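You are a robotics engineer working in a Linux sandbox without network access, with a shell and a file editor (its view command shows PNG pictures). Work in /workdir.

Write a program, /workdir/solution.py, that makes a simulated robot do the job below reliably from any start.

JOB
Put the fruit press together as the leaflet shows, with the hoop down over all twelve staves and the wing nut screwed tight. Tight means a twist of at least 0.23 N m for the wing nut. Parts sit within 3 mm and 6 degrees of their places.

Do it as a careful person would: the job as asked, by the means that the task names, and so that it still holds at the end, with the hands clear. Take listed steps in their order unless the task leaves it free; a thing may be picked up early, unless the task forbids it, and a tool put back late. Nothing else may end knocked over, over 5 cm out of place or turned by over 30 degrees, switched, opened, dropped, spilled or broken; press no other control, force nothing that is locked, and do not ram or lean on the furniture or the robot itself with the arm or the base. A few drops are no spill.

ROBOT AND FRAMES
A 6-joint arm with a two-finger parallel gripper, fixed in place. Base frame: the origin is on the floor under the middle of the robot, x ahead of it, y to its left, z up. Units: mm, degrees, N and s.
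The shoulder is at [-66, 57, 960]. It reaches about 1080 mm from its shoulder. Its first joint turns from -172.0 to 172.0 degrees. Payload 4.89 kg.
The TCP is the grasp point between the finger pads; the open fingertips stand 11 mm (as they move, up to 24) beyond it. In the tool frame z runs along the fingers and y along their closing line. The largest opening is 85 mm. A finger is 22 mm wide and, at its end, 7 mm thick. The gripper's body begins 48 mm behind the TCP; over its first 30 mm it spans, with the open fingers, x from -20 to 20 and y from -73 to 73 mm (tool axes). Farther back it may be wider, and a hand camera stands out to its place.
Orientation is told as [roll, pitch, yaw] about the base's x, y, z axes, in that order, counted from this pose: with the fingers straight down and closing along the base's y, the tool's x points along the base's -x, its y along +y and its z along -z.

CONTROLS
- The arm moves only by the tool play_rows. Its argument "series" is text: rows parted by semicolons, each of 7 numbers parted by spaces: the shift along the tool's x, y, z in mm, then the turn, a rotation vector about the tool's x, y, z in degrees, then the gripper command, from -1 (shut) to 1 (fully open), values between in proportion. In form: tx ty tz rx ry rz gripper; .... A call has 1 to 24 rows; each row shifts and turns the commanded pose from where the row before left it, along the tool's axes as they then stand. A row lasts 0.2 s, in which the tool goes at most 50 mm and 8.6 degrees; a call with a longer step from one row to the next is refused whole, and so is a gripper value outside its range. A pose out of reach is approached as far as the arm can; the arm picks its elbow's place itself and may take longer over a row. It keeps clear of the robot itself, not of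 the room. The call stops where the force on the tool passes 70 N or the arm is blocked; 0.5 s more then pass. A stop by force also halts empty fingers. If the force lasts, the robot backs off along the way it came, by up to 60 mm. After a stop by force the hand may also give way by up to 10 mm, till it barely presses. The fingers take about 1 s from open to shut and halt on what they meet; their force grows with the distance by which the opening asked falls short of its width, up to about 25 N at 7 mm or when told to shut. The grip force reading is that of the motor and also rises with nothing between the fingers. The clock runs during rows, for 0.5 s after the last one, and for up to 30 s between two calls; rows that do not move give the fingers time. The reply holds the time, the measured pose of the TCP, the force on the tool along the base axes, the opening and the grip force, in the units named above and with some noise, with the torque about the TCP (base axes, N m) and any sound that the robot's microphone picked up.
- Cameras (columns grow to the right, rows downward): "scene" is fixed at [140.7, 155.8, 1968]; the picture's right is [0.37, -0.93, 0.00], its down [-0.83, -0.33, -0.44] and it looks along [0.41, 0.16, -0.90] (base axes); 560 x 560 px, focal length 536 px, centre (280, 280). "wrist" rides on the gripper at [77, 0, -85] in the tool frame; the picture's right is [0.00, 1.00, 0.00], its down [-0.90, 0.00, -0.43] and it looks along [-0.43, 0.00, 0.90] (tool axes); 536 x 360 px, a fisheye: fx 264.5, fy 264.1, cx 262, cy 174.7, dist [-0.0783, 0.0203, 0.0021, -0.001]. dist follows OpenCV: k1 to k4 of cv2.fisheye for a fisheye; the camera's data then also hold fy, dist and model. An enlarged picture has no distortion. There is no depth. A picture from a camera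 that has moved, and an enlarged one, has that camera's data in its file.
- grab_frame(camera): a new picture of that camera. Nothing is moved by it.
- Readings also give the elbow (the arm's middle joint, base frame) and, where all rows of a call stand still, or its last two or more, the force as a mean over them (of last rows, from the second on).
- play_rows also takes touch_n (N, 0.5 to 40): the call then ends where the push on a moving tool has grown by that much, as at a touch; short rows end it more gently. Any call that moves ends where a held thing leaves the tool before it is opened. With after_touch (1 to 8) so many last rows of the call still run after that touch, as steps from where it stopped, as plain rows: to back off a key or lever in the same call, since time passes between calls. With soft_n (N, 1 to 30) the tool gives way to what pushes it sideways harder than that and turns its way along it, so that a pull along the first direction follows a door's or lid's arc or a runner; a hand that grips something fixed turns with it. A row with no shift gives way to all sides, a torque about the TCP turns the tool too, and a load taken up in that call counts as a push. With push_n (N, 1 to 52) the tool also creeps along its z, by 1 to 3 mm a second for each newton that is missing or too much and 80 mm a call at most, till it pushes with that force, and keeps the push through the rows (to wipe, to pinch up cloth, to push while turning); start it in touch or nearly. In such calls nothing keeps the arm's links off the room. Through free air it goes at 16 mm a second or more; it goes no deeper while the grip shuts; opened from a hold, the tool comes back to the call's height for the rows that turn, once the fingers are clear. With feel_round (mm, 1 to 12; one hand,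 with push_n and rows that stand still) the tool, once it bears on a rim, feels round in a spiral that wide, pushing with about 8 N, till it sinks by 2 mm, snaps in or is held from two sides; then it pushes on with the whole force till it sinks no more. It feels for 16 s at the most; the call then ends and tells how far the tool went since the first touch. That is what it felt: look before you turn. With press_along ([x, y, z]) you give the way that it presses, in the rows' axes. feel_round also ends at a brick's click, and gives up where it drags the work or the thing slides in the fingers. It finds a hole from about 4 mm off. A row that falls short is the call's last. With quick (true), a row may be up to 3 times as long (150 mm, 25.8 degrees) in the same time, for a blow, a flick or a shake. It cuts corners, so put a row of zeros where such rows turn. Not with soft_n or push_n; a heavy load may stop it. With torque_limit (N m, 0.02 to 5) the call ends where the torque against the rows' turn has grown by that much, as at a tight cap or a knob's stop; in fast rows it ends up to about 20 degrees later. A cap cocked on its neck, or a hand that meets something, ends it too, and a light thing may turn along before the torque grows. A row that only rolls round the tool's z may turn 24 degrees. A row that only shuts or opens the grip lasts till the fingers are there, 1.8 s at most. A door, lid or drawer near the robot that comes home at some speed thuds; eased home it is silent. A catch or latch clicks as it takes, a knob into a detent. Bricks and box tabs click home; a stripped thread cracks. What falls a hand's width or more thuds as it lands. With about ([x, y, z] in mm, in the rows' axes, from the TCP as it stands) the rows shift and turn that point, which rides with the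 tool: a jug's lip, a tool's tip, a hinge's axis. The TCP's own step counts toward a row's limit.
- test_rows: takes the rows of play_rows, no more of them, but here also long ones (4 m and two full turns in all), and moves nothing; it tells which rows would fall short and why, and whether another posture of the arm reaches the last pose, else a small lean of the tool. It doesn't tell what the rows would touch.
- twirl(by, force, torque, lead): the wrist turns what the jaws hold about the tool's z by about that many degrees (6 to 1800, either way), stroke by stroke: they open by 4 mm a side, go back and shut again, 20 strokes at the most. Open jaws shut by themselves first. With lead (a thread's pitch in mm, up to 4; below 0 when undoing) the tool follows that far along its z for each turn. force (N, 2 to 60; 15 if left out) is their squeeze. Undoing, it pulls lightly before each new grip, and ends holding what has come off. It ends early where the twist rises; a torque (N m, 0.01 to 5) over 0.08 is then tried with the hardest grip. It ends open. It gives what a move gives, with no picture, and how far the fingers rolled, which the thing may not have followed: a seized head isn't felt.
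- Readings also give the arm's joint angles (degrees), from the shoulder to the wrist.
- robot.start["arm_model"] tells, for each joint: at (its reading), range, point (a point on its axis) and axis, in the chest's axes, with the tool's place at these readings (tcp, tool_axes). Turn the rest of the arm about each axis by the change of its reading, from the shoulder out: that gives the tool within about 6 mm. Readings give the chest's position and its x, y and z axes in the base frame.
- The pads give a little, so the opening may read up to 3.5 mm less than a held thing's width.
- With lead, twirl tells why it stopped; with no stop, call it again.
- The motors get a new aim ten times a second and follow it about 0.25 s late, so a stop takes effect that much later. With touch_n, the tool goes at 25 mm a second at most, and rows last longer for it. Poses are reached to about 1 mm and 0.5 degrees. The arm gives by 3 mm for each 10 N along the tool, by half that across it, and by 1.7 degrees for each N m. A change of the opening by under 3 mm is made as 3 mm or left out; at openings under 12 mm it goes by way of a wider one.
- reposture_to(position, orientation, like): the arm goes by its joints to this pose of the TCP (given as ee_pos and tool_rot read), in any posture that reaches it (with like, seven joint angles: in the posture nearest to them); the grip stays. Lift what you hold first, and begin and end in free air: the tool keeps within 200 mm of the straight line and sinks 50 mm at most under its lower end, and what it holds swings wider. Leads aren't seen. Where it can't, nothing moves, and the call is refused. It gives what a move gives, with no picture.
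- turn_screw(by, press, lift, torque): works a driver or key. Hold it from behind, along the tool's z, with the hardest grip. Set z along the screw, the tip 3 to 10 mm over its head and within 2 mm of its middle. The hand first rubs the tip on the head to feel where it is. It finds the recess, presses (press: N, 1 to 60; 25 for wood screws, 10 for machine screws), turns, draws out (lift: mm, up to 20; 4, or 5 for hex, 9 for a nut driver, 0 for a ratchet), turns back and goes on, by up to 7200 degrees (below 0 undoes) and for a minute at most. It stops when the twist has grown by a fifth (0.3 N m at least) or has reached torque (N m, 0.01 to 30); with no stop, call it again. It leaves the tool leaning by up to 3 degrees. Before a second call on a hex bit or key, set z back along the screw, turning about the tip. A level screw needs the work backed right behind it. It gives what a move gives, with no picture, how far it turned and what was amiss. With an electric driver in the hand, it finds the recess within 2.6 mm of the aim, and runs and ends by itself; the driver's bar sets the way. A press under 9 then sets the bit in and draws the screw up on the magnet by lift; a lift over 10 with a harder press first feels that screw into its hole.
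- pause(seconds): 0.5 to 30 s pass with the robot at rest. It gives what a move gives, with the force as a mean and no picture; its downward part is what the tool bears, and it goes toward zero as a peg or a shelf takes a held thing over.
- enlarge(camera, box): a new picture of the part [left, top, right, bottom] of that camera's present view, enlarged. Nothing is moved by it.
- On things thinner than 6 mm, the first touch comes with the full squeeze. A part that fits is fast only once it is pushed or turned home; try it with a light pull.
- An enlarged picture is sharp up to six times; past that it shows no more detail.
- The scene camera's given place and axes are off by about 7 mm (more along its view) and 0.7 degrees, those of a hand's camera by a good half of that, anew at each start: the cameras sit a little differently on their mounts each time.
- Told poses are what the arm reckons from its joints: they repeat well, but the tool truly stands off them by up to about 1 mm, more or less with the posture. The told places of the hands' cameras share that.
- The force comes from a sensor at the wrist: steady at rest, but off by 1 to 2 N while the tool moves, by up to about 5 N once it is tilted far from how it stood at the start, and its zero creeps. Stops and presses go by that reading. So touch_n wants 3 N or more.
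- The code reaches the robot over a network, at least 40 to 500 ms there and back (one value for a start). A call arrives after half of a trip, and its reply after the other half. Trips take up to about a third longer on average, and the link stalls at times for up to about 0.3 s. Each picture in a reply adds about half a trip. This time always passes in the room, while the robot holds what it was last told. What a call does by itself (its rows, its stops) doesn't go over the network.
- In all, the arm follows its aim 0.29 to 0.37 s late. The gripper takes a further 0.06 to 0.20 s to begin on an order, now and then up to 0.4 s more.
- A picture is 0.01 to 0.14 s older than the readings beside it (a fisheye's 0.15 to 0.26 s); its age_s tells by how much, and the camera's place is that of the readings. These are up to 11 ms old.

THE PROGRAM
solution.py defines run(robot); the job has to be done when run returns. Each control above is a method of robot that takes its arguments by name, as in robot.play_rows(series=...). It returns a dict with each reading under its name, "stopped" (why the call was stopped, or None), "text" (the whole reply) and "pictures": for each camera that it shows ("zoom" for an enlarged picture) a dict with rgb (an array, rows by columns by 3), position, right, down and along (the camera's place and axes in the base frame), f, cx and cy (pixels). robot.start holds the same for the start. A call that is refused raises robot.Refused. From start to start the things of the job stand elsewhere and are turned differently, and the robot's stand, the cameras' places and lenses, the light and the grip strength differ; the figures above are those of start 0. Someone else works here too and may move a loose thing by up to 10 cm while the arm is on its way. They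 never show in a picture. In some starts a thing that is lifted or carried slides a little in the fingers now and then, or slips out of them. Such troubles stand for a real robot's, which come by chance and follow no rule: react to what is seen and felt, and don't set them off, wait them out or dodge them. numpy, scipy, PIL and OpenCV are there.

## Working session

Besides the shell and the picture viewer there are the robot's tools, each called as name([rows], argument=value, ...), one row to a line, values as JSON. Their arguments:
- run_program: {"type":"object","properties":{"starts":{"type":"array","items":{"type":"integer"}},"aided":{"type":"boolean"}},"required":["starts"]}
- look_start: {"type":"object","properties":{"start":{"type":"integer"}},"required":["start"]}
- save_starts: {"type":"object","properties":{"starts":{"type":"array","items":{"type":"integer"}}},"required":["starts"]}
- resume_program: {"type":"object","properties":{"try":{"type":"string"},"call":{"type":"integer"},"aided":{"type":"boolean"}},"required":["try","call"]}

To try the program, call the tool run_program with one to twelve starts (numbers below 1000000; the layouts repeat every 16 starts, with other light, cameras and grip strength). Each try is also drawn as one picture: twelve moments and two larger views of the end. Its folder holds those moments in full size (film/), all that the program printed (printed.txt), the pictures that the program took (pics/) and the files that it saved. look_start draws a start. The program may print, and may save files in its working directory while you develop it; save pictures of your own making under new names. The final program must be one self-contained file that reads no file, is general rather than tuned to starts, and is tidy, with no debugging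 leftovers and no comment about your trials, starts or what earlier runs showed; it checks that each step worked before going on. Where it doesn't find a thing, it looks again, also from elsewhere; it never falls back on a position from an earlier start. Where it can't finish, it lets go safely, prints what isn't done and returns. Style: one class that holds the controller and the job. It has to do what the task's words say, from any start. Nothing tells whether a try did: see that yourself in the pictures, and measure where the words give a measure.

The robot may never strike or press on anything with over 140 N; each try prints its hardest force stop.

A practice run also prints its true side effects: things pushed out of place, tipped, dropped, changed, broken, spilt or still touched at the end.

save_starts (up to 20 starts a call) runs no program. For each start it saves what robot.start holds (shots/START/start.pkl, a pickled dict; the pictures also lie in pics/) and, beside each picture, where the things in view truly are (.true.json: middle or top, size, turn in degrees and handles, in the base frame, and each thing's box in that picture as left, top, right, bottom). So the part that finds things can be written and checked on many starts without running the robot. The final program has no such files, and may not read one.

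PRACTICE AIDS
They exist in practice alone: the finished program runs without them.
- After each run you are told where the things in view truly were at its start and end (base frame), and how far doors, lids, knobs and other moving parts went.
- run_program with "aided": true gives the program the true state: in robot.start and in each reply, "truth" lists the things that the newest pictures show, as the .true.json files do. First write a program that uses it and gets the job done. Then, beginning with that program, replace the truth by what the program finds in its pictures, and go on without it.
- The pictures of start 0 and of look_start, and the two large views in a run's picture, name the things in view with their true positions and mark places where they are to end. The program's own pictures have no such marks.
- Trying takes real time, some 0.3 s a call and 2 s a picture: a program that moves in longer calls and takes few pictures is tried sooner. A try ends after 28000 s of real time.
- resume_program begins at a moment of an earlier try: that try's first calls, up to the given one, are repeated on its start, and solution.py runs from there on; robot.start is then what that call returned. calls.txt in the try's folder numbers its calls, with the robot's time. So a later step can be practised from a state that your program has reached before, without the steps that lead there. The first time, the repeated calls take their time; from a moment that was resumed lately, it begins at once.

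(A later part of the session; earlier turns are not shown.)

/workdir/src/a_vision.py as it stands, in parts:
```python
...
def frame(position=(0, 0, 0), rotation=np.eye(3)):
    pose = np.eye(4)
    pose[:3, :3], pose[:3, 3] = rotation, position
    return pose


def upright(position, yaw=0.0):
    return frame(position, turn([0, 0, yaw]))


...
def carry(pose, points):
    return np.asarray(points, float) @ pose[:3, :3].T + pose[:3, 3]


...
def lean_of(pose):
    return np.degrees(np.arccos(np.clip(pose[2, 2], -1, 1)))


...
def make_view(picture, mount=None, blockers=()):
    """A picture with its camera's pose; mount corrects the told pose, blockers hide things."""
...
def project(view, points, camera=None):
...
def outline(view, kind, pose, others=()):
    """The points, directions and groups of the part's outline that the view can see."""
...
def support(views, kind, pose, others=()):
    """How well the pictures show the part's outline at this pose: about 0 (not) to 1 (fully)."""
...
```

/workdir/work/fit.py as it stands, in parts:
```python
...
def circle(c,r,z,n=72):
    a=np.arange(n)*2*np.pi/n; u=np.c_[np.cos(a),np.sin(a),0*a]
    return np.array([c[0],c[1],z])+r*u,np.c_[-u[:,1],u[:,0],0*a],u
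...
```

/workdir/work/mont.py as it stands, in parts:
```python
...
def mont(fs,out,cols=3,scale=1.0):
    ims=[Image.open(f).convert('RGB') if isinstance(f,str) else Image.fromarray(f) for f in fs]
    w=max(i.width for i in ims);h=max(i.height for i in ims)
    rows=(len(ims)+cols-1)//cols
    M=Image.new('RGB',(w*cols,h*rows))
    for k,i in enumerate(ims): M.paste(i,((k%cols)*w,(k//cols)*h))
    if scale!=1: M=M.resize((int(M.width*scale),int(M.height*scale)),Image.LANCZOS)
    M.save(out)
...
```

```bash
cd /workdir && ls && cat src/a_vision.py
```

```text
pics
runs
shots
solution.py
src
start0
work
"""Puts the fruit press together in the leaflet's order.

Every part is found by fitting its outline to pictures of the hand camera, which is first
calibrated on the pan. A part is measured again in the fingers before it is set in, and is
lowered by touch. The hand leans, so that the tall spindle passes beside its palm.

Lengths are in mm and angles in degrees. Poses are 4 x 4 matrices; a part's frame lies in the
middle of its underside, with z along its axis.
"""
from functools import lru_cache
from types import SimpleNamespace

import cv2
import numpy as np
from scipy.ndimage import maximum_filter
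from scipy.spatial.transform import Rotation

# ---------------------------------------------------------------------------------- shapes

PAN_FLOOR, SOCKET_TOP, SPINDLE_TOP = 40.3, 61.6, 216.8
SOCKET_RADIUS = 61.0
BOARD = 10.0


def shape(height, radius, solids, circles=(), sides=(), lines=()):
    """A part's model. Solids are rings (r0, r1, z0, z1) or boxes (x0, x1, y0, y1, z0, z1); its
    outline is made of circles (r, z), cylinder sides (r, z0, z1) and groups of straight lines."""
    return SimpleNamespace(height=height, radius=radius, solids=solids, circles=circles,
                           sides=sides, lines=lines)


def dodecagon(apothem, z):
    angles = np.radians(np.arange(0, 360, 30))
    return [[(apothem * np.cos(a) - t * np.sin(a), apothem * np.sin(a) + t * np.cos(a), z)
             for t in (-12, 12)] for a in angles]


def rectangle(x, y, z):
    return [[(-x, s * y, z), (x, s * y, z)] for s in (-1, 1)] + \
           [[(s * x, -y, z), (s * x, y, z)] for s in (-1, 1)]


SHAPES = {
    "pan": shape(
        SPINDLE_TOP, 102,
        [(0, 101, 28, PAN_FLOOR), (98.2, 101.4, 28, 55), (53.8, 68, 28, 61.2), (0, 5.5, 28, 216.4)],
        circles=[(101.8, 55.4), (97.8, 55.4), (3.9, SPINDLE_TOP)], sides=[(5.9, 150, 208)],
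        lines=[dodecagon(a, SOCKET_TOP) for a in (68.7, 66.8, 55.1, 53.4)]),
    "strainer": shape(
        19, 51, [(7, 51, 0, 3), (7, 12, 0, 19)],
        circles=[(51, 3), (12, 19), (7.7, 19)], sides=[(12, 5, 17)]),
    "ram": shape(
        90, 50, [(7, 50, 0, 18.3), (7, 21, 0, 90)],
        circles=[(50, 18.3), (21, 90), (8.7, 90), (6.6, 88)], sides=[(21, 25, 85)]),
    "stave": shape(
        105, 14, [(-12.6, 12.6, -4.6, 4.6, 0.4, 104.6)],
        lines=[rectangle(12.7, 4.7, 104.7), rectangle(12.7, 4.7, 0.3),
               [[(x, y, 22), (x, y, 102)] for x in (-12.8, 12.8) for y in (-4.9, 4.9)]]),
    "hoop": shape(
        28, 74, [(69.5, 74, 0, 27.4), (60, 74, 13, 15)],
        circles=[(74, 28), (71.7, 28), (69.2, 25.5), (59.7, 15)]),
    "block": shape(
        18, 27, [(7.5, 27, 0, 18)],
        circles=[(27, 18), (8.7, 18), (6.7, 16)], sides=[(27, 3, 15)]),
    "washer": shape(
        10, 20, [(7.3, 20, 0, 10)],
        circles=[(20, 10), (8, 10), (6.8, 8.6)], sides=[(20, 2, 8)]),
    "nut": shape(
        33, 34, [(7, 14, 0, 22.5), (14, 33.5, -4, 4, 8, 26), (-33.5, -14, -4, 4, 8, 26)],
        circles=[(13.9, 22.5), (7.9, 22.5), (6.4, 21)],
        lines=[[[(s * 17, y, 24), (s * 31, y, 31)] for s in (-1, 1) for y in (-4.3, 4.3)]]),
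}


# -------------------------------------------------------------------------------- geometry

def turn(vector):
    return Rotation.from_rotvec(vector, degrees=True).as_matrix()


def turn_vector(rotation):
    return Rotation.from_matrix(rotation).as_rotvec(degrees=True)


def frame(position=(0, 0, 0), rotation=np.eye(3)):
    pose = np.eye(4)
    pose[:3, :3], pose[:3, 3] = rotation, position
    return pose


def upright(position, yaw=0.0):
    return frame(position, turn([0, 0, yaw]))


def shifted(pose, by):
    return frame(by) @ pose


def nudged(pose, step):
    """The pose after a shift and a turn along its own axes."""
    return pose @ frame(step[:3], turn(step[3:]))


def inverse(pose):
    return frame(-pose[:3, :3].T @ pose[:3, 3], pose[:3, :3].T)


def carry(pose, points):
    return np.asarray(points, float) @ pose[:3, :3].T + pose[:3, 3]


def yaw_of(pose):
    return np.degrees(np.arctan2(-pose[0, 1], pose[1, 1]))


def lean_of(pose):
    return np.degrees(np.arccos(np.clip(pose[2, 2], -1, 1)))


def wrap(angle, period=360.0):
    return (angle + period / 2) % period - period / 2


def apart(a, b):
    """The level distance between two poses."""
    return np.linalg.norm(a[:2, 3] - b[:2, 3])


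def distance(bodies, points):
    """The signed distance of each point from the nearest of the bodies, given as (pose, solids)."""
    nearest = np.full(points.shape[:-1], np.inf)
    for pose, solids in bodies:
        x, y, z = np.moveaxis(carry(inverse(pose), points), -1, 0)
        for solid in solids:
            along = (np.hypot(x, y), z) if len(solid) == 4 else (x, y, z)
            bounds = [-np.inf, *solid[1:]] if len(solid) == 4 and solid[0] == 0 else solid
            gaps = np.array([np.maximum(low - v, v - high)
                             for v, low, high in zip(along, bounds[::2], bounds[1::2])])
            outside = np.sqrt((np.maximum(gaps, 0) ** 2).sum(0))
            nearest = np.minimum(nearest, outside + np.minimum(gaps.max(0), 0))
    return nearest


def skin(solids, spacing=8.0):
    """Points over the surfaces of the solids."""
    def steps(low, high):
        return np.linspace(low, high, int(np.ceil((high - low) / spacing)) + 1)

    points = []
    for solid in solids:
        if len(solid) == 4:
            angles = steps(0, 2 * np.pi * solid[1]) / solid[1]
            points += [(solid[1] * np.cos(a), solid[1] * np.sin(a), z)
                       for a in angles for z in steps(*solid[2:])]
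        else:
            grid = np.stack(np.meshgrid(*map(steps, solid[::2], solid[1::2])), -1).reshape(-1, 3)
            points += list(grid[((grid == solid[::2]) | (grid == solid[1::2])).any(1)])
    return np.array(points)


# --------------------------------------------------------------------------------- pictures

def make_view(picture, mount=None, blockers=()):
    """A picture with its camera's pose; mount corrects the told pose, blockers hide things."""
    told = frame(picture["position"], np.c_[picture["right"], picture["down"], picture["along"]])
    image = cv2.GaussianBlur(np.sqrt(picture["rgb"].astype(np.float32)) * 16, (0, 0), 0.8)
    return SimpleNamespace(
        rgb=picture["rgb"], image=image, field=edge_field(image), told=told, blockers=blockers,
        pose=told if mount is None else nudged(told, mount), f=picture["f"],
        centre=np.array([picture["cx"], picture["cy"]]), lens=picture.get("dist"))


def project(view, points, camera=None):
    local = carry(inverse(view.pose if camera is None else camera), points)
    flat = local[..., :2] / np.maximum(local[..., 2:], 1.0)
    if view.lens is not None:
        spread = np.linalg.norm(flat, axis=-1, keepdims=True) + 1e-9
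        angle = np.arctan(spread)
        flat = flat / spread * angle * np.polyval([*view.lens[::-1], 1], angle ** 2)
    return flat * view.f + view.centre


def in_picture(view, pixels, margin=3):
    size = np.array(view.rgb.shape[1::-1])
    return ((pixels > margin) & (pixels < size - 1 - margin)).all(-1)


def sample(image, pixels):
    grid = np.atleast_3d(pixels) if pixels.ndim == 3 else pixels[:, None]
    values = cv2.remap(image, grid.astype(np.float32), None, cv2.INTER_LINEAR,
                       borderMode=cv2.BORDER_REPLICATE)
    return values if pixels.ndim == 3 else values[:, 0]


def edge_field(image):
    """Per pixel, the doubled direction of the colour gradient, of length 0 (flat) to 1 (an edge)."""
    gx, gy = (cv2.Sobel(image, cv2.CV_32F, *order, scale=1 / 8) for order in ((1, 0), (0, 1)))
    field = np.dstack([(gx * gx - gy * gy).sum(2), 2 * (gx * gy).sum(2)])
    square = np.linalg.norm(field, axis=2, keepdims=True) + 1e-6
    return field / (square + max(2.0, 6 * float(np.median(square))))


def doubled(normals):
    return np.stack([normals[..., 0] ** 2 - normals[..., 1] ** 2,
                     2 * normals[..., 0] * normals[..., 1]], -1)


@lru_cache(maxsize=None)
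def fixed_outline(kind):
    """Rows of point, direction and group number along a part's circles and lines."""
    rows = []
    for group, (r, z) in enumerate(SHAPES[kind].circles):
        for a in np.linspace(0, 2 * np.pi, int(20 + r), endpoint=False):
            rows.append([r * np.cos(a), r * np.sin(a), z, -np.sin(a), np.cos(a), 0, group])
    for group, lines in enumerate(SHAPES[kind].lines, len(SHAPES[kind].circles)):
        for start, end in np.array(lines, float):
            length = np.linalg.norm(end - start)
            count = int(2.5 + length / 6) if kind == "pan" else int(3 + length / 5)
            rows += [[*(start + (end - start) * (i + 0.5) / count), *(end - start) / length, group]
                     for i in range(count)]
    return np.array(rows)


def outline(view, kind, pose, others=()):
    """The points, directions and groups of the part's outline that the view can see."""
    eye = carry(inverse(pose), view.pose[:3, 3])
    rows = [fixed_outline(kind)]
    for r, z0, z1 in SHAPES[kind].sides:
        if np.hypot(*eye[:2]) > 1.5 * r:
            for side in (-1, 1):
                a = np.arctan2(eye[1], eye[0]) + side * np.arccos(r / np.hypot(*eye[:2]))
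                rows.append([[r * np.cos(a), r * np.sin(a), z, 0, 0, 1, rows[0][-1, 6] + 1]
                             for z in np.linspace(z0, z1, int(3 + (z1 - z0) / 5))])
    rows = np.vstack(rows)
    rows = rows[in_picture(view, project(view, carry(pose, rows[:, :3])))]
    points = carry(pose, rows[:, :3])
    rays = view.pose[:3, 3] - points
    lengths = np.linalg.norm(rays, axis=1)
    near = np.cumsum(np.linspace(0.8, 7, 44))[:, None, None] * rays / lengths[:, None] + points
    seen = distance([(pose, SHAPES[kind].solids)], near).min(0, initial=1) > -0.05
    others = [body for body in others if apart(body[0], pose) < 260]
    seen &= distance(others, near).min(0, initial=9) > 1.0
    if view.blockers:
        far = np.minimum(np.linspace(40, 160, 25)[:, None], lengths) / lengths
        seen &= distance(view.blockers, view.pose[:3, 3] - far[..., None] * rays).min(0, initial=9) > 0.3
    return rows[seen, :3], rows[seen, 3:6], rows[seen, 6].astype(int)


def traced(view, pose, points, directions):
    """Where outline points lie in the picture, and the outline's normals there."""
    pixels = project(view, carry(pose, points))
    along = project(view, carry(pose, points + 0.5 * directions)) - pixels
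    along /= np.linalg.norm(along, axis=-1, keepdims=True) + 1e-9
    return pixels, np.stack([-along[..., 1], along[..., 0]], -1)


def nearest_edges(view, pixels, normals, reach):
    """For each pixel, the offset along its normal to the likeliest edge, and whether one is there."""
    offsets = np.arange(-np.ceil(reach) - 1.5, np.ceil(reach) + 1.6, 0.5)
    along = np.c_[-normals[:, 1], normals[:, 0]]
    profile = sum(sample(view.image, (pixels + k * along)[:, None] + offsets[:, None] * normals[:, None])
                  for k in (-1.5, 0, 1.5)) / 3
    slope = np.linalg.norm(profile[:, 2:] - profile[:, :-2], axis=2)
    before, here, after = slope[:, :-2], slope[:, 1:-1], slope[:, 2:]
    offsets = offsets[2:-2]
    merit = np.where((here >= before) & (here > after) & (here > 2),
                     np.sqrt(here) * np.exp(-(offsets / reach) ** 2), 0)
    rows, best = np.arange(len(pixels)), merit.argmax(1)
    before, here, after = before[rows, best], here[rows, best], after[rows, best]
    fine = 0.25 * (before - after) / np.minimum(before - 2 * here + after, -1e-6)
    return offsets[best] + fine, merit[rows, best] > 0


def support(views, kind, pose, others=()):
    """How well the pictures show the part's outline at this pose: about 0 (not) to 1 (fully)."""
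    values, groups = [], []
    for view in views:
        points, directions, group = outline(view, kind, pose, others)
        if len(points):
            pixels, normals = traced(view, pose, points, directions)
            offset, found = nearest_edges(view, pixels, normals, 1.5)
            pixel = np.linalg.norm(pose[:3, 3] - view.pose[:3, 3]) / view.f
            close = found * np.exp(-(offset / max(1.0, 0.6 / pixel)) ** 2)
            there = pixels + (found * offset)[:, None] * normals
            values.append(close * (sample(view.field, there) * doubled(normals)).sum(1))
            groups.append(group)
    if sum(map(len, values)) < 16:
        return 0.0
    values, groups = np.concatenate(values), np.concatenate(groups)
    weights = 1 / np.sqrt(np.bincount(groups)[groups])
    return float(np.average(values, weights=weights))


def fit(views, kind, pose, spread, others=(), reaches=(2.0, 1.2, 0.7, 0.5), mount=None):
    """Draws the part's outline onto the pictures' edges. spread is the doubt about the given pose
    along and about its own axes. With mount, the camera's mount is fitted too, in place."""
    spread = np.r_[spread, [4, 4, 4, 0.5, 0.5, 0.5] if mount is not None else np.zeros(6)]
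    free = np.flatnonzero(spread)
    state = np.r_[np.zeros(6), np.zeros(6) if mount is None else mount]
    outlines = [outline(view, kind, pose, others) for view in views]

    def pixels_at(view, points, state):
        camera = None if mount is None else nudged(view.told, state[6:])
        return project(view, carry(nudged(pose, state[:6]), points), camera)

    for reach in reaches:
        slopes, misses = [np.zeros((0, len(free)))], [np.zeros(0)]
        for view, (points, directions, _) in zip(views, outlines):
            if len(points) < 6:
                continue
            pixels, normals = traced(view, nudged(pose, state[:6]), points, directions)
            pixel = np.linalg.norm(carry(pose, points.mean(0)) - view.pose[:3, 3]) / view.f
            offset, found = nearest_edges(view, pixels, normals, max(1.3, reach / pixel))
            moved = [((pixels_at(view, points, state + 0.01 * np.eye(12)[i]) - pixels) * normals).sum(1)
                     for i in free]
            slopes.append(np.array(moved).T[found] * pixel / 0.01)
            misses.append(offset[found] * pixel)
        slopes, misses, step = np.vstack(slopes), np.concatenate(misses), np.zeros(len(free))
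        for scale in reach * np.array([1, 0.6, 0.4, 0.3, 0.3]):
            weighted = slopes.T / (1 + ((misses - slopes @ step) / scale) ** 2) / 0.5 ** 2
            step = np.linalg.solve(weighted @ slopes + np.diag(spread[free] ** -2.0),
                                   weighted @ misses - state[free] / spread[free] ** 2)
        state[free] += step
        if mount is not None:
            mount[:] = state[6:]
            for view in views:
                view.pose = nudged(view.told, mount)
    return nudged(pose, state[:6])


def plan_view(view, centre, half, z, pixel):
    """The picture as seen from straight above on the level z; rows run along x, columns along y."""
    steps = np.arange(-half, half, pixel)
    grid = np.stack(np.meshgrid(centre[0] + steps, centre[1] + steps, [z], indexing="ij"), -1)[:, :, 0]
    pixels = project(view, grid)
    coarse = pixel * view.f / np.linalg.norm([*centre[:2], z] - view.pose[:3, 3])
    image = cv2.GaussianBlur(view.image, (0, 0), 0.4 * coarse) if coarse > 1.5 else view.image
    return sample(image, pixels), in_picture(view, pixels), grid


def scan(view, kind, centre, half, levels, yaws=(0.0,), pixel=1.2, count=6):
    """The likeliest upright poses of a part on the given levels, as (score, pose), best first."""
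    rows = fixed_outline(kind)
    rows = rows[(rows[:, 5] == 0) & (rows[:, 2] > 1) & (rows[:, 2] < 200)]
    weights = 1 / np.sqrt(np.bincount(rows[:, 6].astype(int))[rows[:, 6].astype(int)])
    size = int(np.hypot(rows[:, 0], rows[:, 1]).max() / pixel) + 2
    found = []
    for level in levels:
        scores = np.zeros(len(yaws), object)
        for z in np.unique(rows[:, 2]):
            image, valid, grid = plan_view(view, centre, half + size * pixel, level + z, pixel)
            field = cv2.GaussianBlur(edge_field(image) * valid[..., None], (0, 0), 0.6)
            layer = rows[:, 2] == z
            for i, yaw in enumerate(yaws):
                spots = np.rint(rows[layer, :3] @ turn([0, 0, yaw]).T / pixel).astype(int) + size
                normals = (rows[layer, 3:6] @ turn([0, 0, yaw]).T)[:, :2] * [1, -1]
                kernel = np.zeros((2 * size + 1, 2 * size + 1, 2), np.float32)
                np.add.at(kernel, (spots[:, 0], spots[:, 1]), doubled(normals) * weights[layer, None])
                scores[i] = scores[i] + cv2.matchTemplate(field, kernel, cv2.TM_CCORR)
        scores = np.array(list(scores)) / weights.sum()
        best = scores.max(0)
        for i, j in np.argwhere((best == maximum_filter(best, int(14 / pixel))) & (best > 0.15)):
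            found.append((float(best[i, j]), upright([*grid[i + size, j + size, :2], level],
                                                     yaws[scores[:, i, j].argmax()])))
    return sorted(found, key=lambda item: -item[0])[:count]
```

```bash
cd /workdir && cat work/base.py && cat work/t1.py && cat work/show.py && cat work/mont.py && ls runs && cat solution.py | tail -60
```

```text
import numpy as np, time, pickle
from scipy.spatial.transform import Rotation as Rot
R0=np.diag([-1.,1.,-1.])
CAM=np.array([77.,0,-85])
def rpy2R(a): return Rot.from_euler('xyz',a,degrees=True).as_matrix()@R0
def R2rpy(R): return Rot.from_matrix(R@R0).as_euler('xyz',degrees=True)
def orient(yaw,tilt=0.):
    # tilt>0: hand leans back to the camera's side (camera low)
    return Rot.from_euler('z',yaw,degrees=True).as_matrix()@Rot.from_euler('y',-tilt,degrees=True).as_matrix()@R0
def proj(pic,P):
    d=np.atleast_2d(P)-pic['position']; x=d@pic['right']; y=d@pic['down']; z=d@pic['along']
    if pic.get('dist') is not None:
        r=np.hypot(x,y)+1e-9; th=np.arctan2(r,z); k=pic['dist']; t2=th*th
        s=th*(1+t2*(k[0]+t2*(k[1]+t2*(k[2]+t2*k[3]))))/r
        return np.c_[pic['cx']+pic['f']*x*s,pic['cy']+pic['fy']*y*s]
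    return np.c_[pic['cx']+pic['f']*x/z,pic['cy']+pic['f']*y/z]
class B:
    def __init__(s,robot):
        s.r=robot; s.g=1.; s.take(robot.start); s.log=[]; s.p=s.mp.copy(); s.R=s.mR.copy(); s.lens=None
        if 'wrist' in robot.start.get('pictures',{}): s.lens=robot.start['pictures']['wrist']
    def take(s,r):
        s.last=r
        if 'ee_pos' in r:
            s.mp=np.array(r['ee_pos'],float); s.mR=rpy2R(r['tool_rot'])
        return r
    def move(s,p,R=None,g=None,step=45.,rot=8.,extra=0,**kw):
        p=np.array(p,float)
        if R is None: R=s.R
        if g is not None: s.g=g
        rv=Rot.from_matrix(s.R.T@R).as_rotvec()
        n=int(max(1,np.ceil(np.linalg.norm(p-s.p)/step),np.ceil(np.degrees(np.linalg.norm(rv))/rot)))
        rows=[]; Rc=s.R.copy(); d=(p-s.p)/n
        for i in range(n):
            rows.append([*(Rc.T@d),*np.degrees(rv/n),s.g]); Rc=Rc@Rot.from_rotvec(rv/n).as_matrix()
        rows+=[[0,0,0,0,0,0,s.g]]*extra
        for i in range(0,len(rows),24):
            t=time.time()
            r=s.take(s.r.play_rows(series='; '.join(' '.join(f'{v:.3f}' for v in row) for row in rows[i:i+24]),**kw))
            print('move',np.round(p,1),'err',np.round(s.mp-p,1),np.round(np.degrees(Rot.from_matrix(s.mR@R.T).as_rotvec()),1),'F',r['force'],'w',r['gripper_width'],r['gripper_force'],'j',r['joint angles'],r['stopped'],'t',r['time'],f'{time.time()-t:.1f}s')
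            if r['stopped']: break
        s.p=p; s.R=R
        if r['stopped']:
            print(r['text']); s.p=s.mp.copy(); s.R=s.mR.copy()
        return r
    def shot(s,cam='wrist',box=None,tag=''):
        r=s.r.grab_frame(camera=cam) if box is None else s.r.enlarge(camera=cam,box=[int(b) for b in box])
        pic=r['pictures'][cam if box is None else 'zoom']
        s.log.append(dict(pic=pic,p=s.mp.copy(),R=s.mR.copy(),tag=tag,w=s.last.get('gripper_width'),cam=cam,box=box,truth=r.get('truth')))
        if cam=='wrist' and box is None: s.lens=pic
        return pic
    def wristcam(s):
        c=dict(s.lens); c['position']=s.mp+s.mR@CAM
        c['right']=s.mR@[0,1,0]; c['down']=s.mR@[-.9028,0,-.4301]; c['along']=s.mR@[-.4301,0,.9028]
        return c
    def zoom(s,P,rad,tag='',cam='wrist'):
        c=s.wristcam() if cam=='wrist' else s.r.start['pictures']['scene']
        u=proj(c,P)[0]; h=rad/np.linalg.norm(np.array(P)-c['position'])*c['f']
        H,W=c['rgb'].shape[:2]
        return s.shot(cam,[max(0,u[0]-h),max(0,u[1]-h),min(W,u[0]+h),min(H,u[1]+h)],tag)
    def aim(s,P,dist,yaw,tilt,off=0.):
        R=orient(yaw,tilt); a=np.radians(25.5-off)
        d=R@[-np.sin(a),0,np.cos(a)]
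        return np.array(P)-dist*d-R@CAM,R
    def save(s): pickle.dump(s.log,open('log.pkl','wb'))
import sys,pickle,time; sys.path.insert(0,'src'); sys.path.insert(0,'work')
from a_vision import *
np.set_printoptions(suppress=True,precision=2,linewidth=160)
L=pickle.load(open('runs/004_start8/log.pkl','rb'))
V=[make_view(L[i]['pic']) for i in range(0,21,3)]
t=time.time()
for v in V:
    c=scan(v,'pan',[550,300],40,[895,900,905],yaws=np.arange(0,30,5.),pixel=1.2,count=3); print([(round(s,2),p[:3,3].round(1).tolist(),round(yaw_of(p))) for s,p in c],time.time()-t)
    p=fit([v],'pan',c[0][1],[3,3,5,0,0,3]); print(p[:3,3],yaw_of(p),support([v],'pan',p),time.time()-t)
m=np.array([0,-1,-4.,0,0,0]); V=[make_view(L[i]['pic'],m) for i in range(21)]
p=fit(V,'pan',upright([560.8,295,900],-4.3),[3,3,5,0,0,3],mount=m,reaches=(1,.7,.5,.5)); print(p[:3,3],yaw_of(p),m,[round(support([v],'pan',p),2) for v in V],time.time()-t)
for i,kinds in ((36,['strainer','block','hoop']),(40,['block','washer','nut','stave']),(42,['ram','strainer','hoop','block'])):
    v=make_view(L[i]['pic'],m)
    for k in kinds:
        t=time.time(); c=scan(v,k,[520,{36:300,40:600,42:0}[i]],260,[900,910],yaws=np.arange(0,180,15.) if k=='stave' else (0.,),count=30 if k=='stave' else 4)
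        out=[]
        for s,p in c:
            p=fit([v],k,p,[3,3,3,0,0,10 if k=='stave' else 0]); out.append((round(s,2),p[:3,3].round().tolist(),round(support([v],k,p),2)))
        print(i,k,out,round(time.time()-t,1))
import sys,pickle,glob
sys.path.insert(0,'/workdir/work')
from mont import mont
d=sys.argv[1]
if d=='last': d=sorted(glob.glob('/workdir/runs/*'))[-1]
L=pickle.load(open(d+'/log.pkl','rb'))
if len(sys.argv)==2: print([(i,l['tag']) for i,l in enumerate(L)])
else: mont([L[int(i)]['pic']['rgb'] for i in sys.argv[4:]],'/workdir/work/v.png',int(sys.argv[2]),float(sys.argv[3]))
import sys
from PIL import Image
def mont(fs,out,cols=3,scale=1.0):
    ims=[Image.open(f).convert('RGB') if isinstance(f,str) else Image.fromarray(f) for f in fs]
    w=max(i.width for i in ims);h=max(i.height for i in ims)
    rows=(len(ims)+cols-1)//cols
    M=Image.new('RGB',(w*cols,h*rows))
    for k,i in enumerate(ims): M.paste(i,((k%cols)*w,(k//cols)*h))
    if scale!=1: M=M.resize((int(M.width*scale),int(M.height*scale)),Image.LANCZOS)
    M.save(out)
if __name__=='__main__':
    mont(sys.argv[3:],'/workdir/work/v.png',int(sys.argv[1]),float(sys.argv[2]))
002_start11
003_start11
004_start8
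005_start8
007_start2
        n=int(max(1,np.ceil(np.linalg.norm(p-s.p)/step),np.ceil(np.degrees(np.linalg.norm(rv))/rot)))
        rows=[]; Rc=s.R.copy(); d=(p-s.p)/n
        for i in range(n):
            rows.append([*(Rc.T@d),*np.degrees(rv/n),s.g]); Rc=Rc@Rot.from_rotvec(rv/n).as_matrix()
        rows+=[[0,0,0,0,0,0,s.g]]*extra
        for i in range(0,len(rows),24):
            t=time.time()
            r=s.take(s.r.play_rows(series='; '.join(' '.join(f'{v:.3f}' for v in row) for row in rows[i:i+24]),**kw))
            print('move',np.round(p,1),'err',np.round(s.mp-p,1),np.round(np.degrees(Rot.from_matrix(s.mR@R.T).as_rotvec()),1),'F',r['force'],'w',r['gripper_width'],r['gripper_force'],'j',r['joint angles'],r['stopped'],'t',r['time'],f'{time.time()-t:.1f}s')
            if r['stopped']: break
        s.p=p; s.R=R
        if r['stopped']:
            print(r['text']); s.p=s.mp.copy(); s.R=s.mR.copy()
        return r
    def shot(s,cam='wrist',box=None,tag=''):
        r=s.r.grab_frame(camera=cam) if box is None else s.r.enlarge(camera=cam,box=[int(b) for b in box])
        pic=r['pictures'][cam if box is None else 'zoom']
        s.log.append(dict(pic=pic,p=s.mp.copy(),R=s.mR.copy(),tag=tag,w=s.last.get('gripper_width'),cam=cam,box=box,truth=r.get('truth')))
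        if cam=='wrist' and box is None: s.lens=pic
        return pic
    def wristcam(s):
        c=dict(s.lens); c['position']=s.mp+s.mR@CAM
        c['right']=s.mR@[0,1,0]; c['down']=s.mR@[-.9028,0,-.4301]; c['along']=s.mR@[-.4301,0,.9028]
        return c
    def zoom(s,P,rad,tag='',cam='wrist'):
        c=s.wristcam() if cam=='wrist' else s.r.start['pictures']['scene']
        u=proj(c,P)[0]; h=rad/np.linalg.norm(np.array(P)-c['position'])*c['f']
        H,W=c['rgb'].shape[:2]
        return s.shot(cam,[max(0,u[0]-h),max(0,u[1]-h),min(W,u[0]+h),min(H,u[1]+h)],tag)
    def aim(s,P,dist,yaw,tilt,off=0.):
        R=orient(yaw,tilt); a=np.radians(25.5-off)
        d=R@[-np.sin(a),0,np.cos(a)]
        return np.array(P)-dist*d-R@CAM,R
    def save(s): pickle.dump(s.log,open('log.pkl','wb'))
def run(robot):
    b=B(robot)
    def sync(): b.p=b.mp.copy(); b.R=b.mR.copy()
    def cam(n=2):
        for i in range(n):
            r=robot.grab_frame(camera='wrist'); w=r['pictures']['wrist']
            if 'ee_pos' in r:
                R=rpy2R(r['tool_rot']); print('   ',r['time'],r['ee_pos'],r['tool_rot'],np.round(R.T@(w['position']-r['ee_pos']),2),w['position'],r['force'],r['moment'])
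            else: print(list(r),w['position'],np.round(b.mR.T@(w['position']-b.mp),2))
    cam(3)
    for p,R in [([400,200,1200],orient(0,0)),([400,200,1200],orient(90,25)),([450,500,1150],orient(90,25)),([450,100,1150],orient(-60,35))]:
        b.move(p,R); cam(3)
        for k in range(3):
            r=b.take(robot.pause(seconds=.5)); print('  pause',r['ee_pos'],r['tool_rot'],r['force'],r['moment'])
        sync(); b.move(p,R); cam(1)
        sync(); b.move(p,R); cam(1)
    r=robot.test_rows(series='0 0 -300 0 0 0 1; 900 0 0 0 0 0 1'); print(r)
    r=robot.test_rows(series='0 0 -30 0 0 0 1'); print(r)
    r=robot.test_rows(series='0 0 0 0 0 170 1;0 0 0 0 0 170 1'); print(r)
    b.move([430,250,1200],orient(0,0),g=-.5,extra=5)
    b.shot(box=[0,0,536,360])
    for yaw in (0,90,-90):
        b.move([430,250,1150],orient(yaw,0),extra=2); b.zoom(b.p+[0,0,70],130,cam='scene')
    for g in (1,-.7):
        b.move(b.p,g=g,extra=4); b.shot(box=[152,140,372,360])
    b.save()
```

View /workdir/start0/pics/000_scene.png

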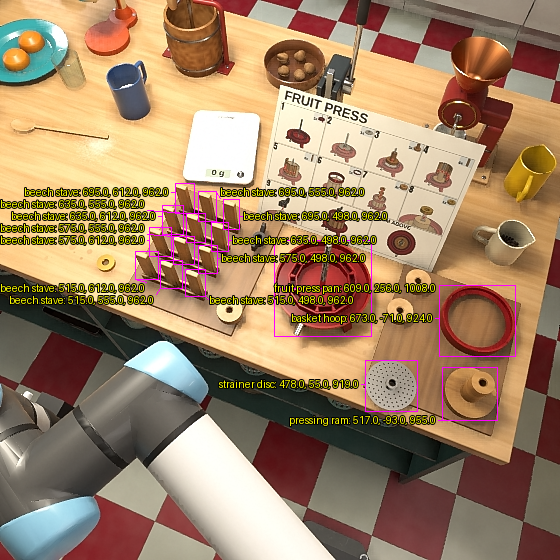

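```bash
cd /workdir && python work/show.py runs/004_start8 && python work/show.py runs/004_start8 4 0.75 0 1 2 3 4 5 6 7 8 9 10 11; python work/show.py runs/005_start8
```

```text
[(0, 'pan'), (1, 'pan'), (2, 'tip'), (3, 'pan'), (4, 'pan'), (5, 'tip'), (6, 'pan'), (7, 'pan'), (8, 'tip'), (9, 'pan'), (10, 'pan'), (11, 'tip'), (12, 'pan'), (13, 'pan'), (14, 'tip'), (15, 'pan'), (16, 'pan'), (17, 'tip'), (18, 'pan'), (19, 'pan'), (20, 'tip'), (21, 'sock'), (22, 'sock'), (23, 'strainer'), (24, 'strainer'), (25, 'strainer'), (26, 'strainer'), (27, 'ram'), (28, 'ram'), (29, 'ram'), (30, 'ram'), (31, 'hoop'), (32, 'hoop'), (33, 'hoop'), (34, 'hoop'), (35, 'survey'), (36, 'survey'), (37, 'survey'), (38, 'survey'), (39, 'survey'), (40, 'survey'), (41, 'survey'), (42, 'survey')]
[(0, 'block'), (1, 'block'), (2, 'block'), (3, 'block'), (4, 'nut'), (5, 'nut'), (6, 'nut'), (7, 'nut'), (8, 'washer'), (9, 'washer'), (10, 'washer'), (11, 'washer'), (12, 'stave'), (13, 'top'), (14, 'foot'), (15, 'stave'), (16, 'top'), (17, 'foot'), (18, 'stave'), (19, 'top'), (20, 'foot'), (21, 'stave'), (22, 'top'), (23, 'foot')]
```

View /workdir/work/v.png

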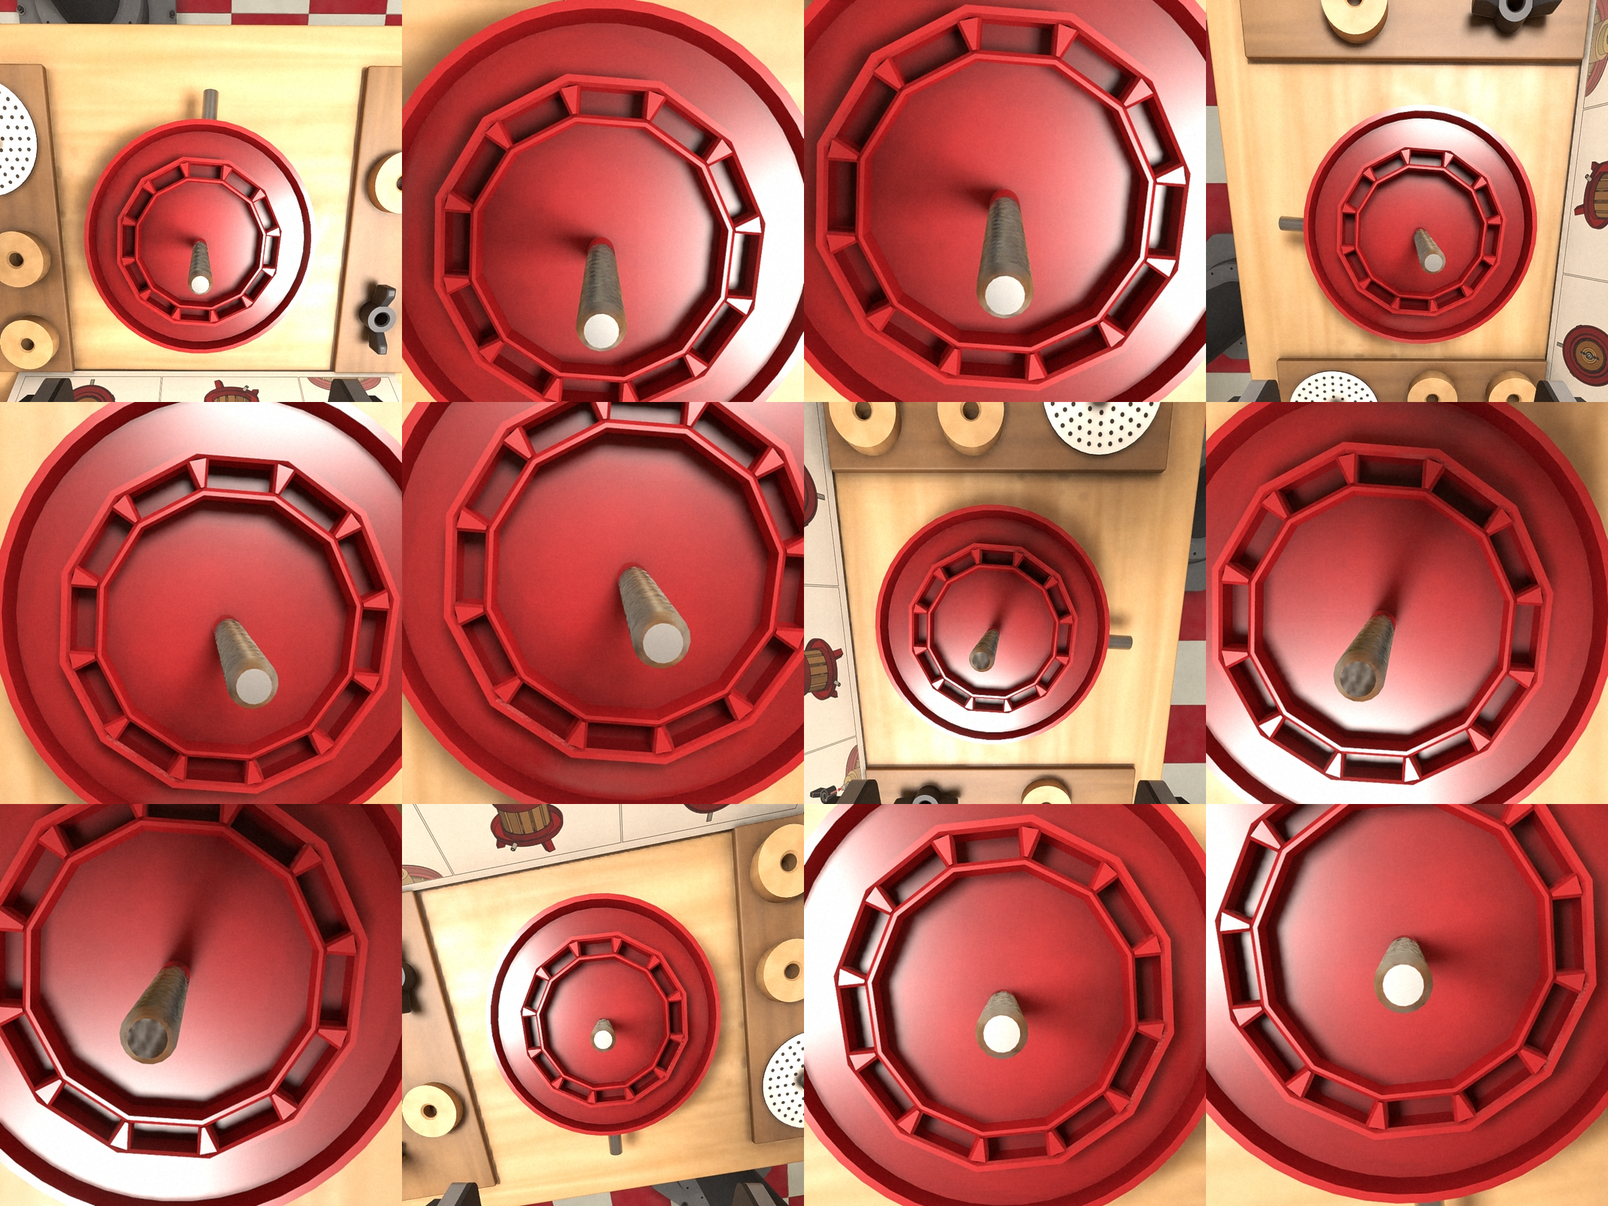

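```bash
cd /workdir && cat > work/ov.py <<'EOF'
import sys,pickle,time; sys.path.insert(0,'/workdir/src'); sys.path.insert(0,'/workdir/work')
from a_vision import *
from mont import mont
np.set_printoptions(suppress=True,precision=2,linewidth=160)
def overlay(v,items,scale=2,others=()):
    im=cv2.resize(v.rgb,None,fx=scale,fy=scale,interpolation=cv2.INTER_CUBIC).copy()
    for kind,pose in items:
        pts,d,g=outline(v,kind,pose,others)
        if not len(pts): continue
        px=project(v,carry(pose,pts))
        for (x,y),gg in zip(px,g):
            cv2.circle(im,(int(round((x+.5)*scale-.5)),int(round((y+.5)*scale-.5))),1,[(0,255,0),(0,255,255),(255,0,255),(0,0,255)][gg%4],-1)
    return im
EOF
cat > work/t2.py <<'EOF'
from ov import *
L=pickle.load(open('runs/004_start8/log.pkl','rb'))
m=np.array([0.11,-1.26,-3.91,0,0,0]); V=[make_view(L[i]['pic'],m) for i in range(21)]
p=upright([560.84,294.94,899.85],-4.27)
print([round(support([v],'pan',p),2) for v in V])
print([(np.round(L[i]['p']),round(lean_of(frame(rotation=-L[i]['R'])))) for i in range(0,21,3)])
mont([overlay(V[i],[('pan',p)],1.5) for i in (12,13,15,16,18,19)],'work/v.png',3,0.8)
EOF
python work/t2.py
```

```text
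[0.73, 0.72, 0.69, 0.64, 0.56, 0.47, 0.65, 0.59, 0.55, 0.64, 0.54, 0.54, 0.54, 0.54, 0.37, 0.63, 0.66, 0.46, 0.63, 0.71, 0.65]
[(array([ 590.,  296., 1183.]), 10), (array([ 549.,  255., 1182.]), 10), (array([ 549.,  336., 1182.]), 10), (array([ 509.,  303., 1182.]), 10), (array([ 448.,  296., 1164.]), 25), (array([ 498.,  382., 1164.]), 25), (array([ 498.,  209., 1164.]), 25)]
```

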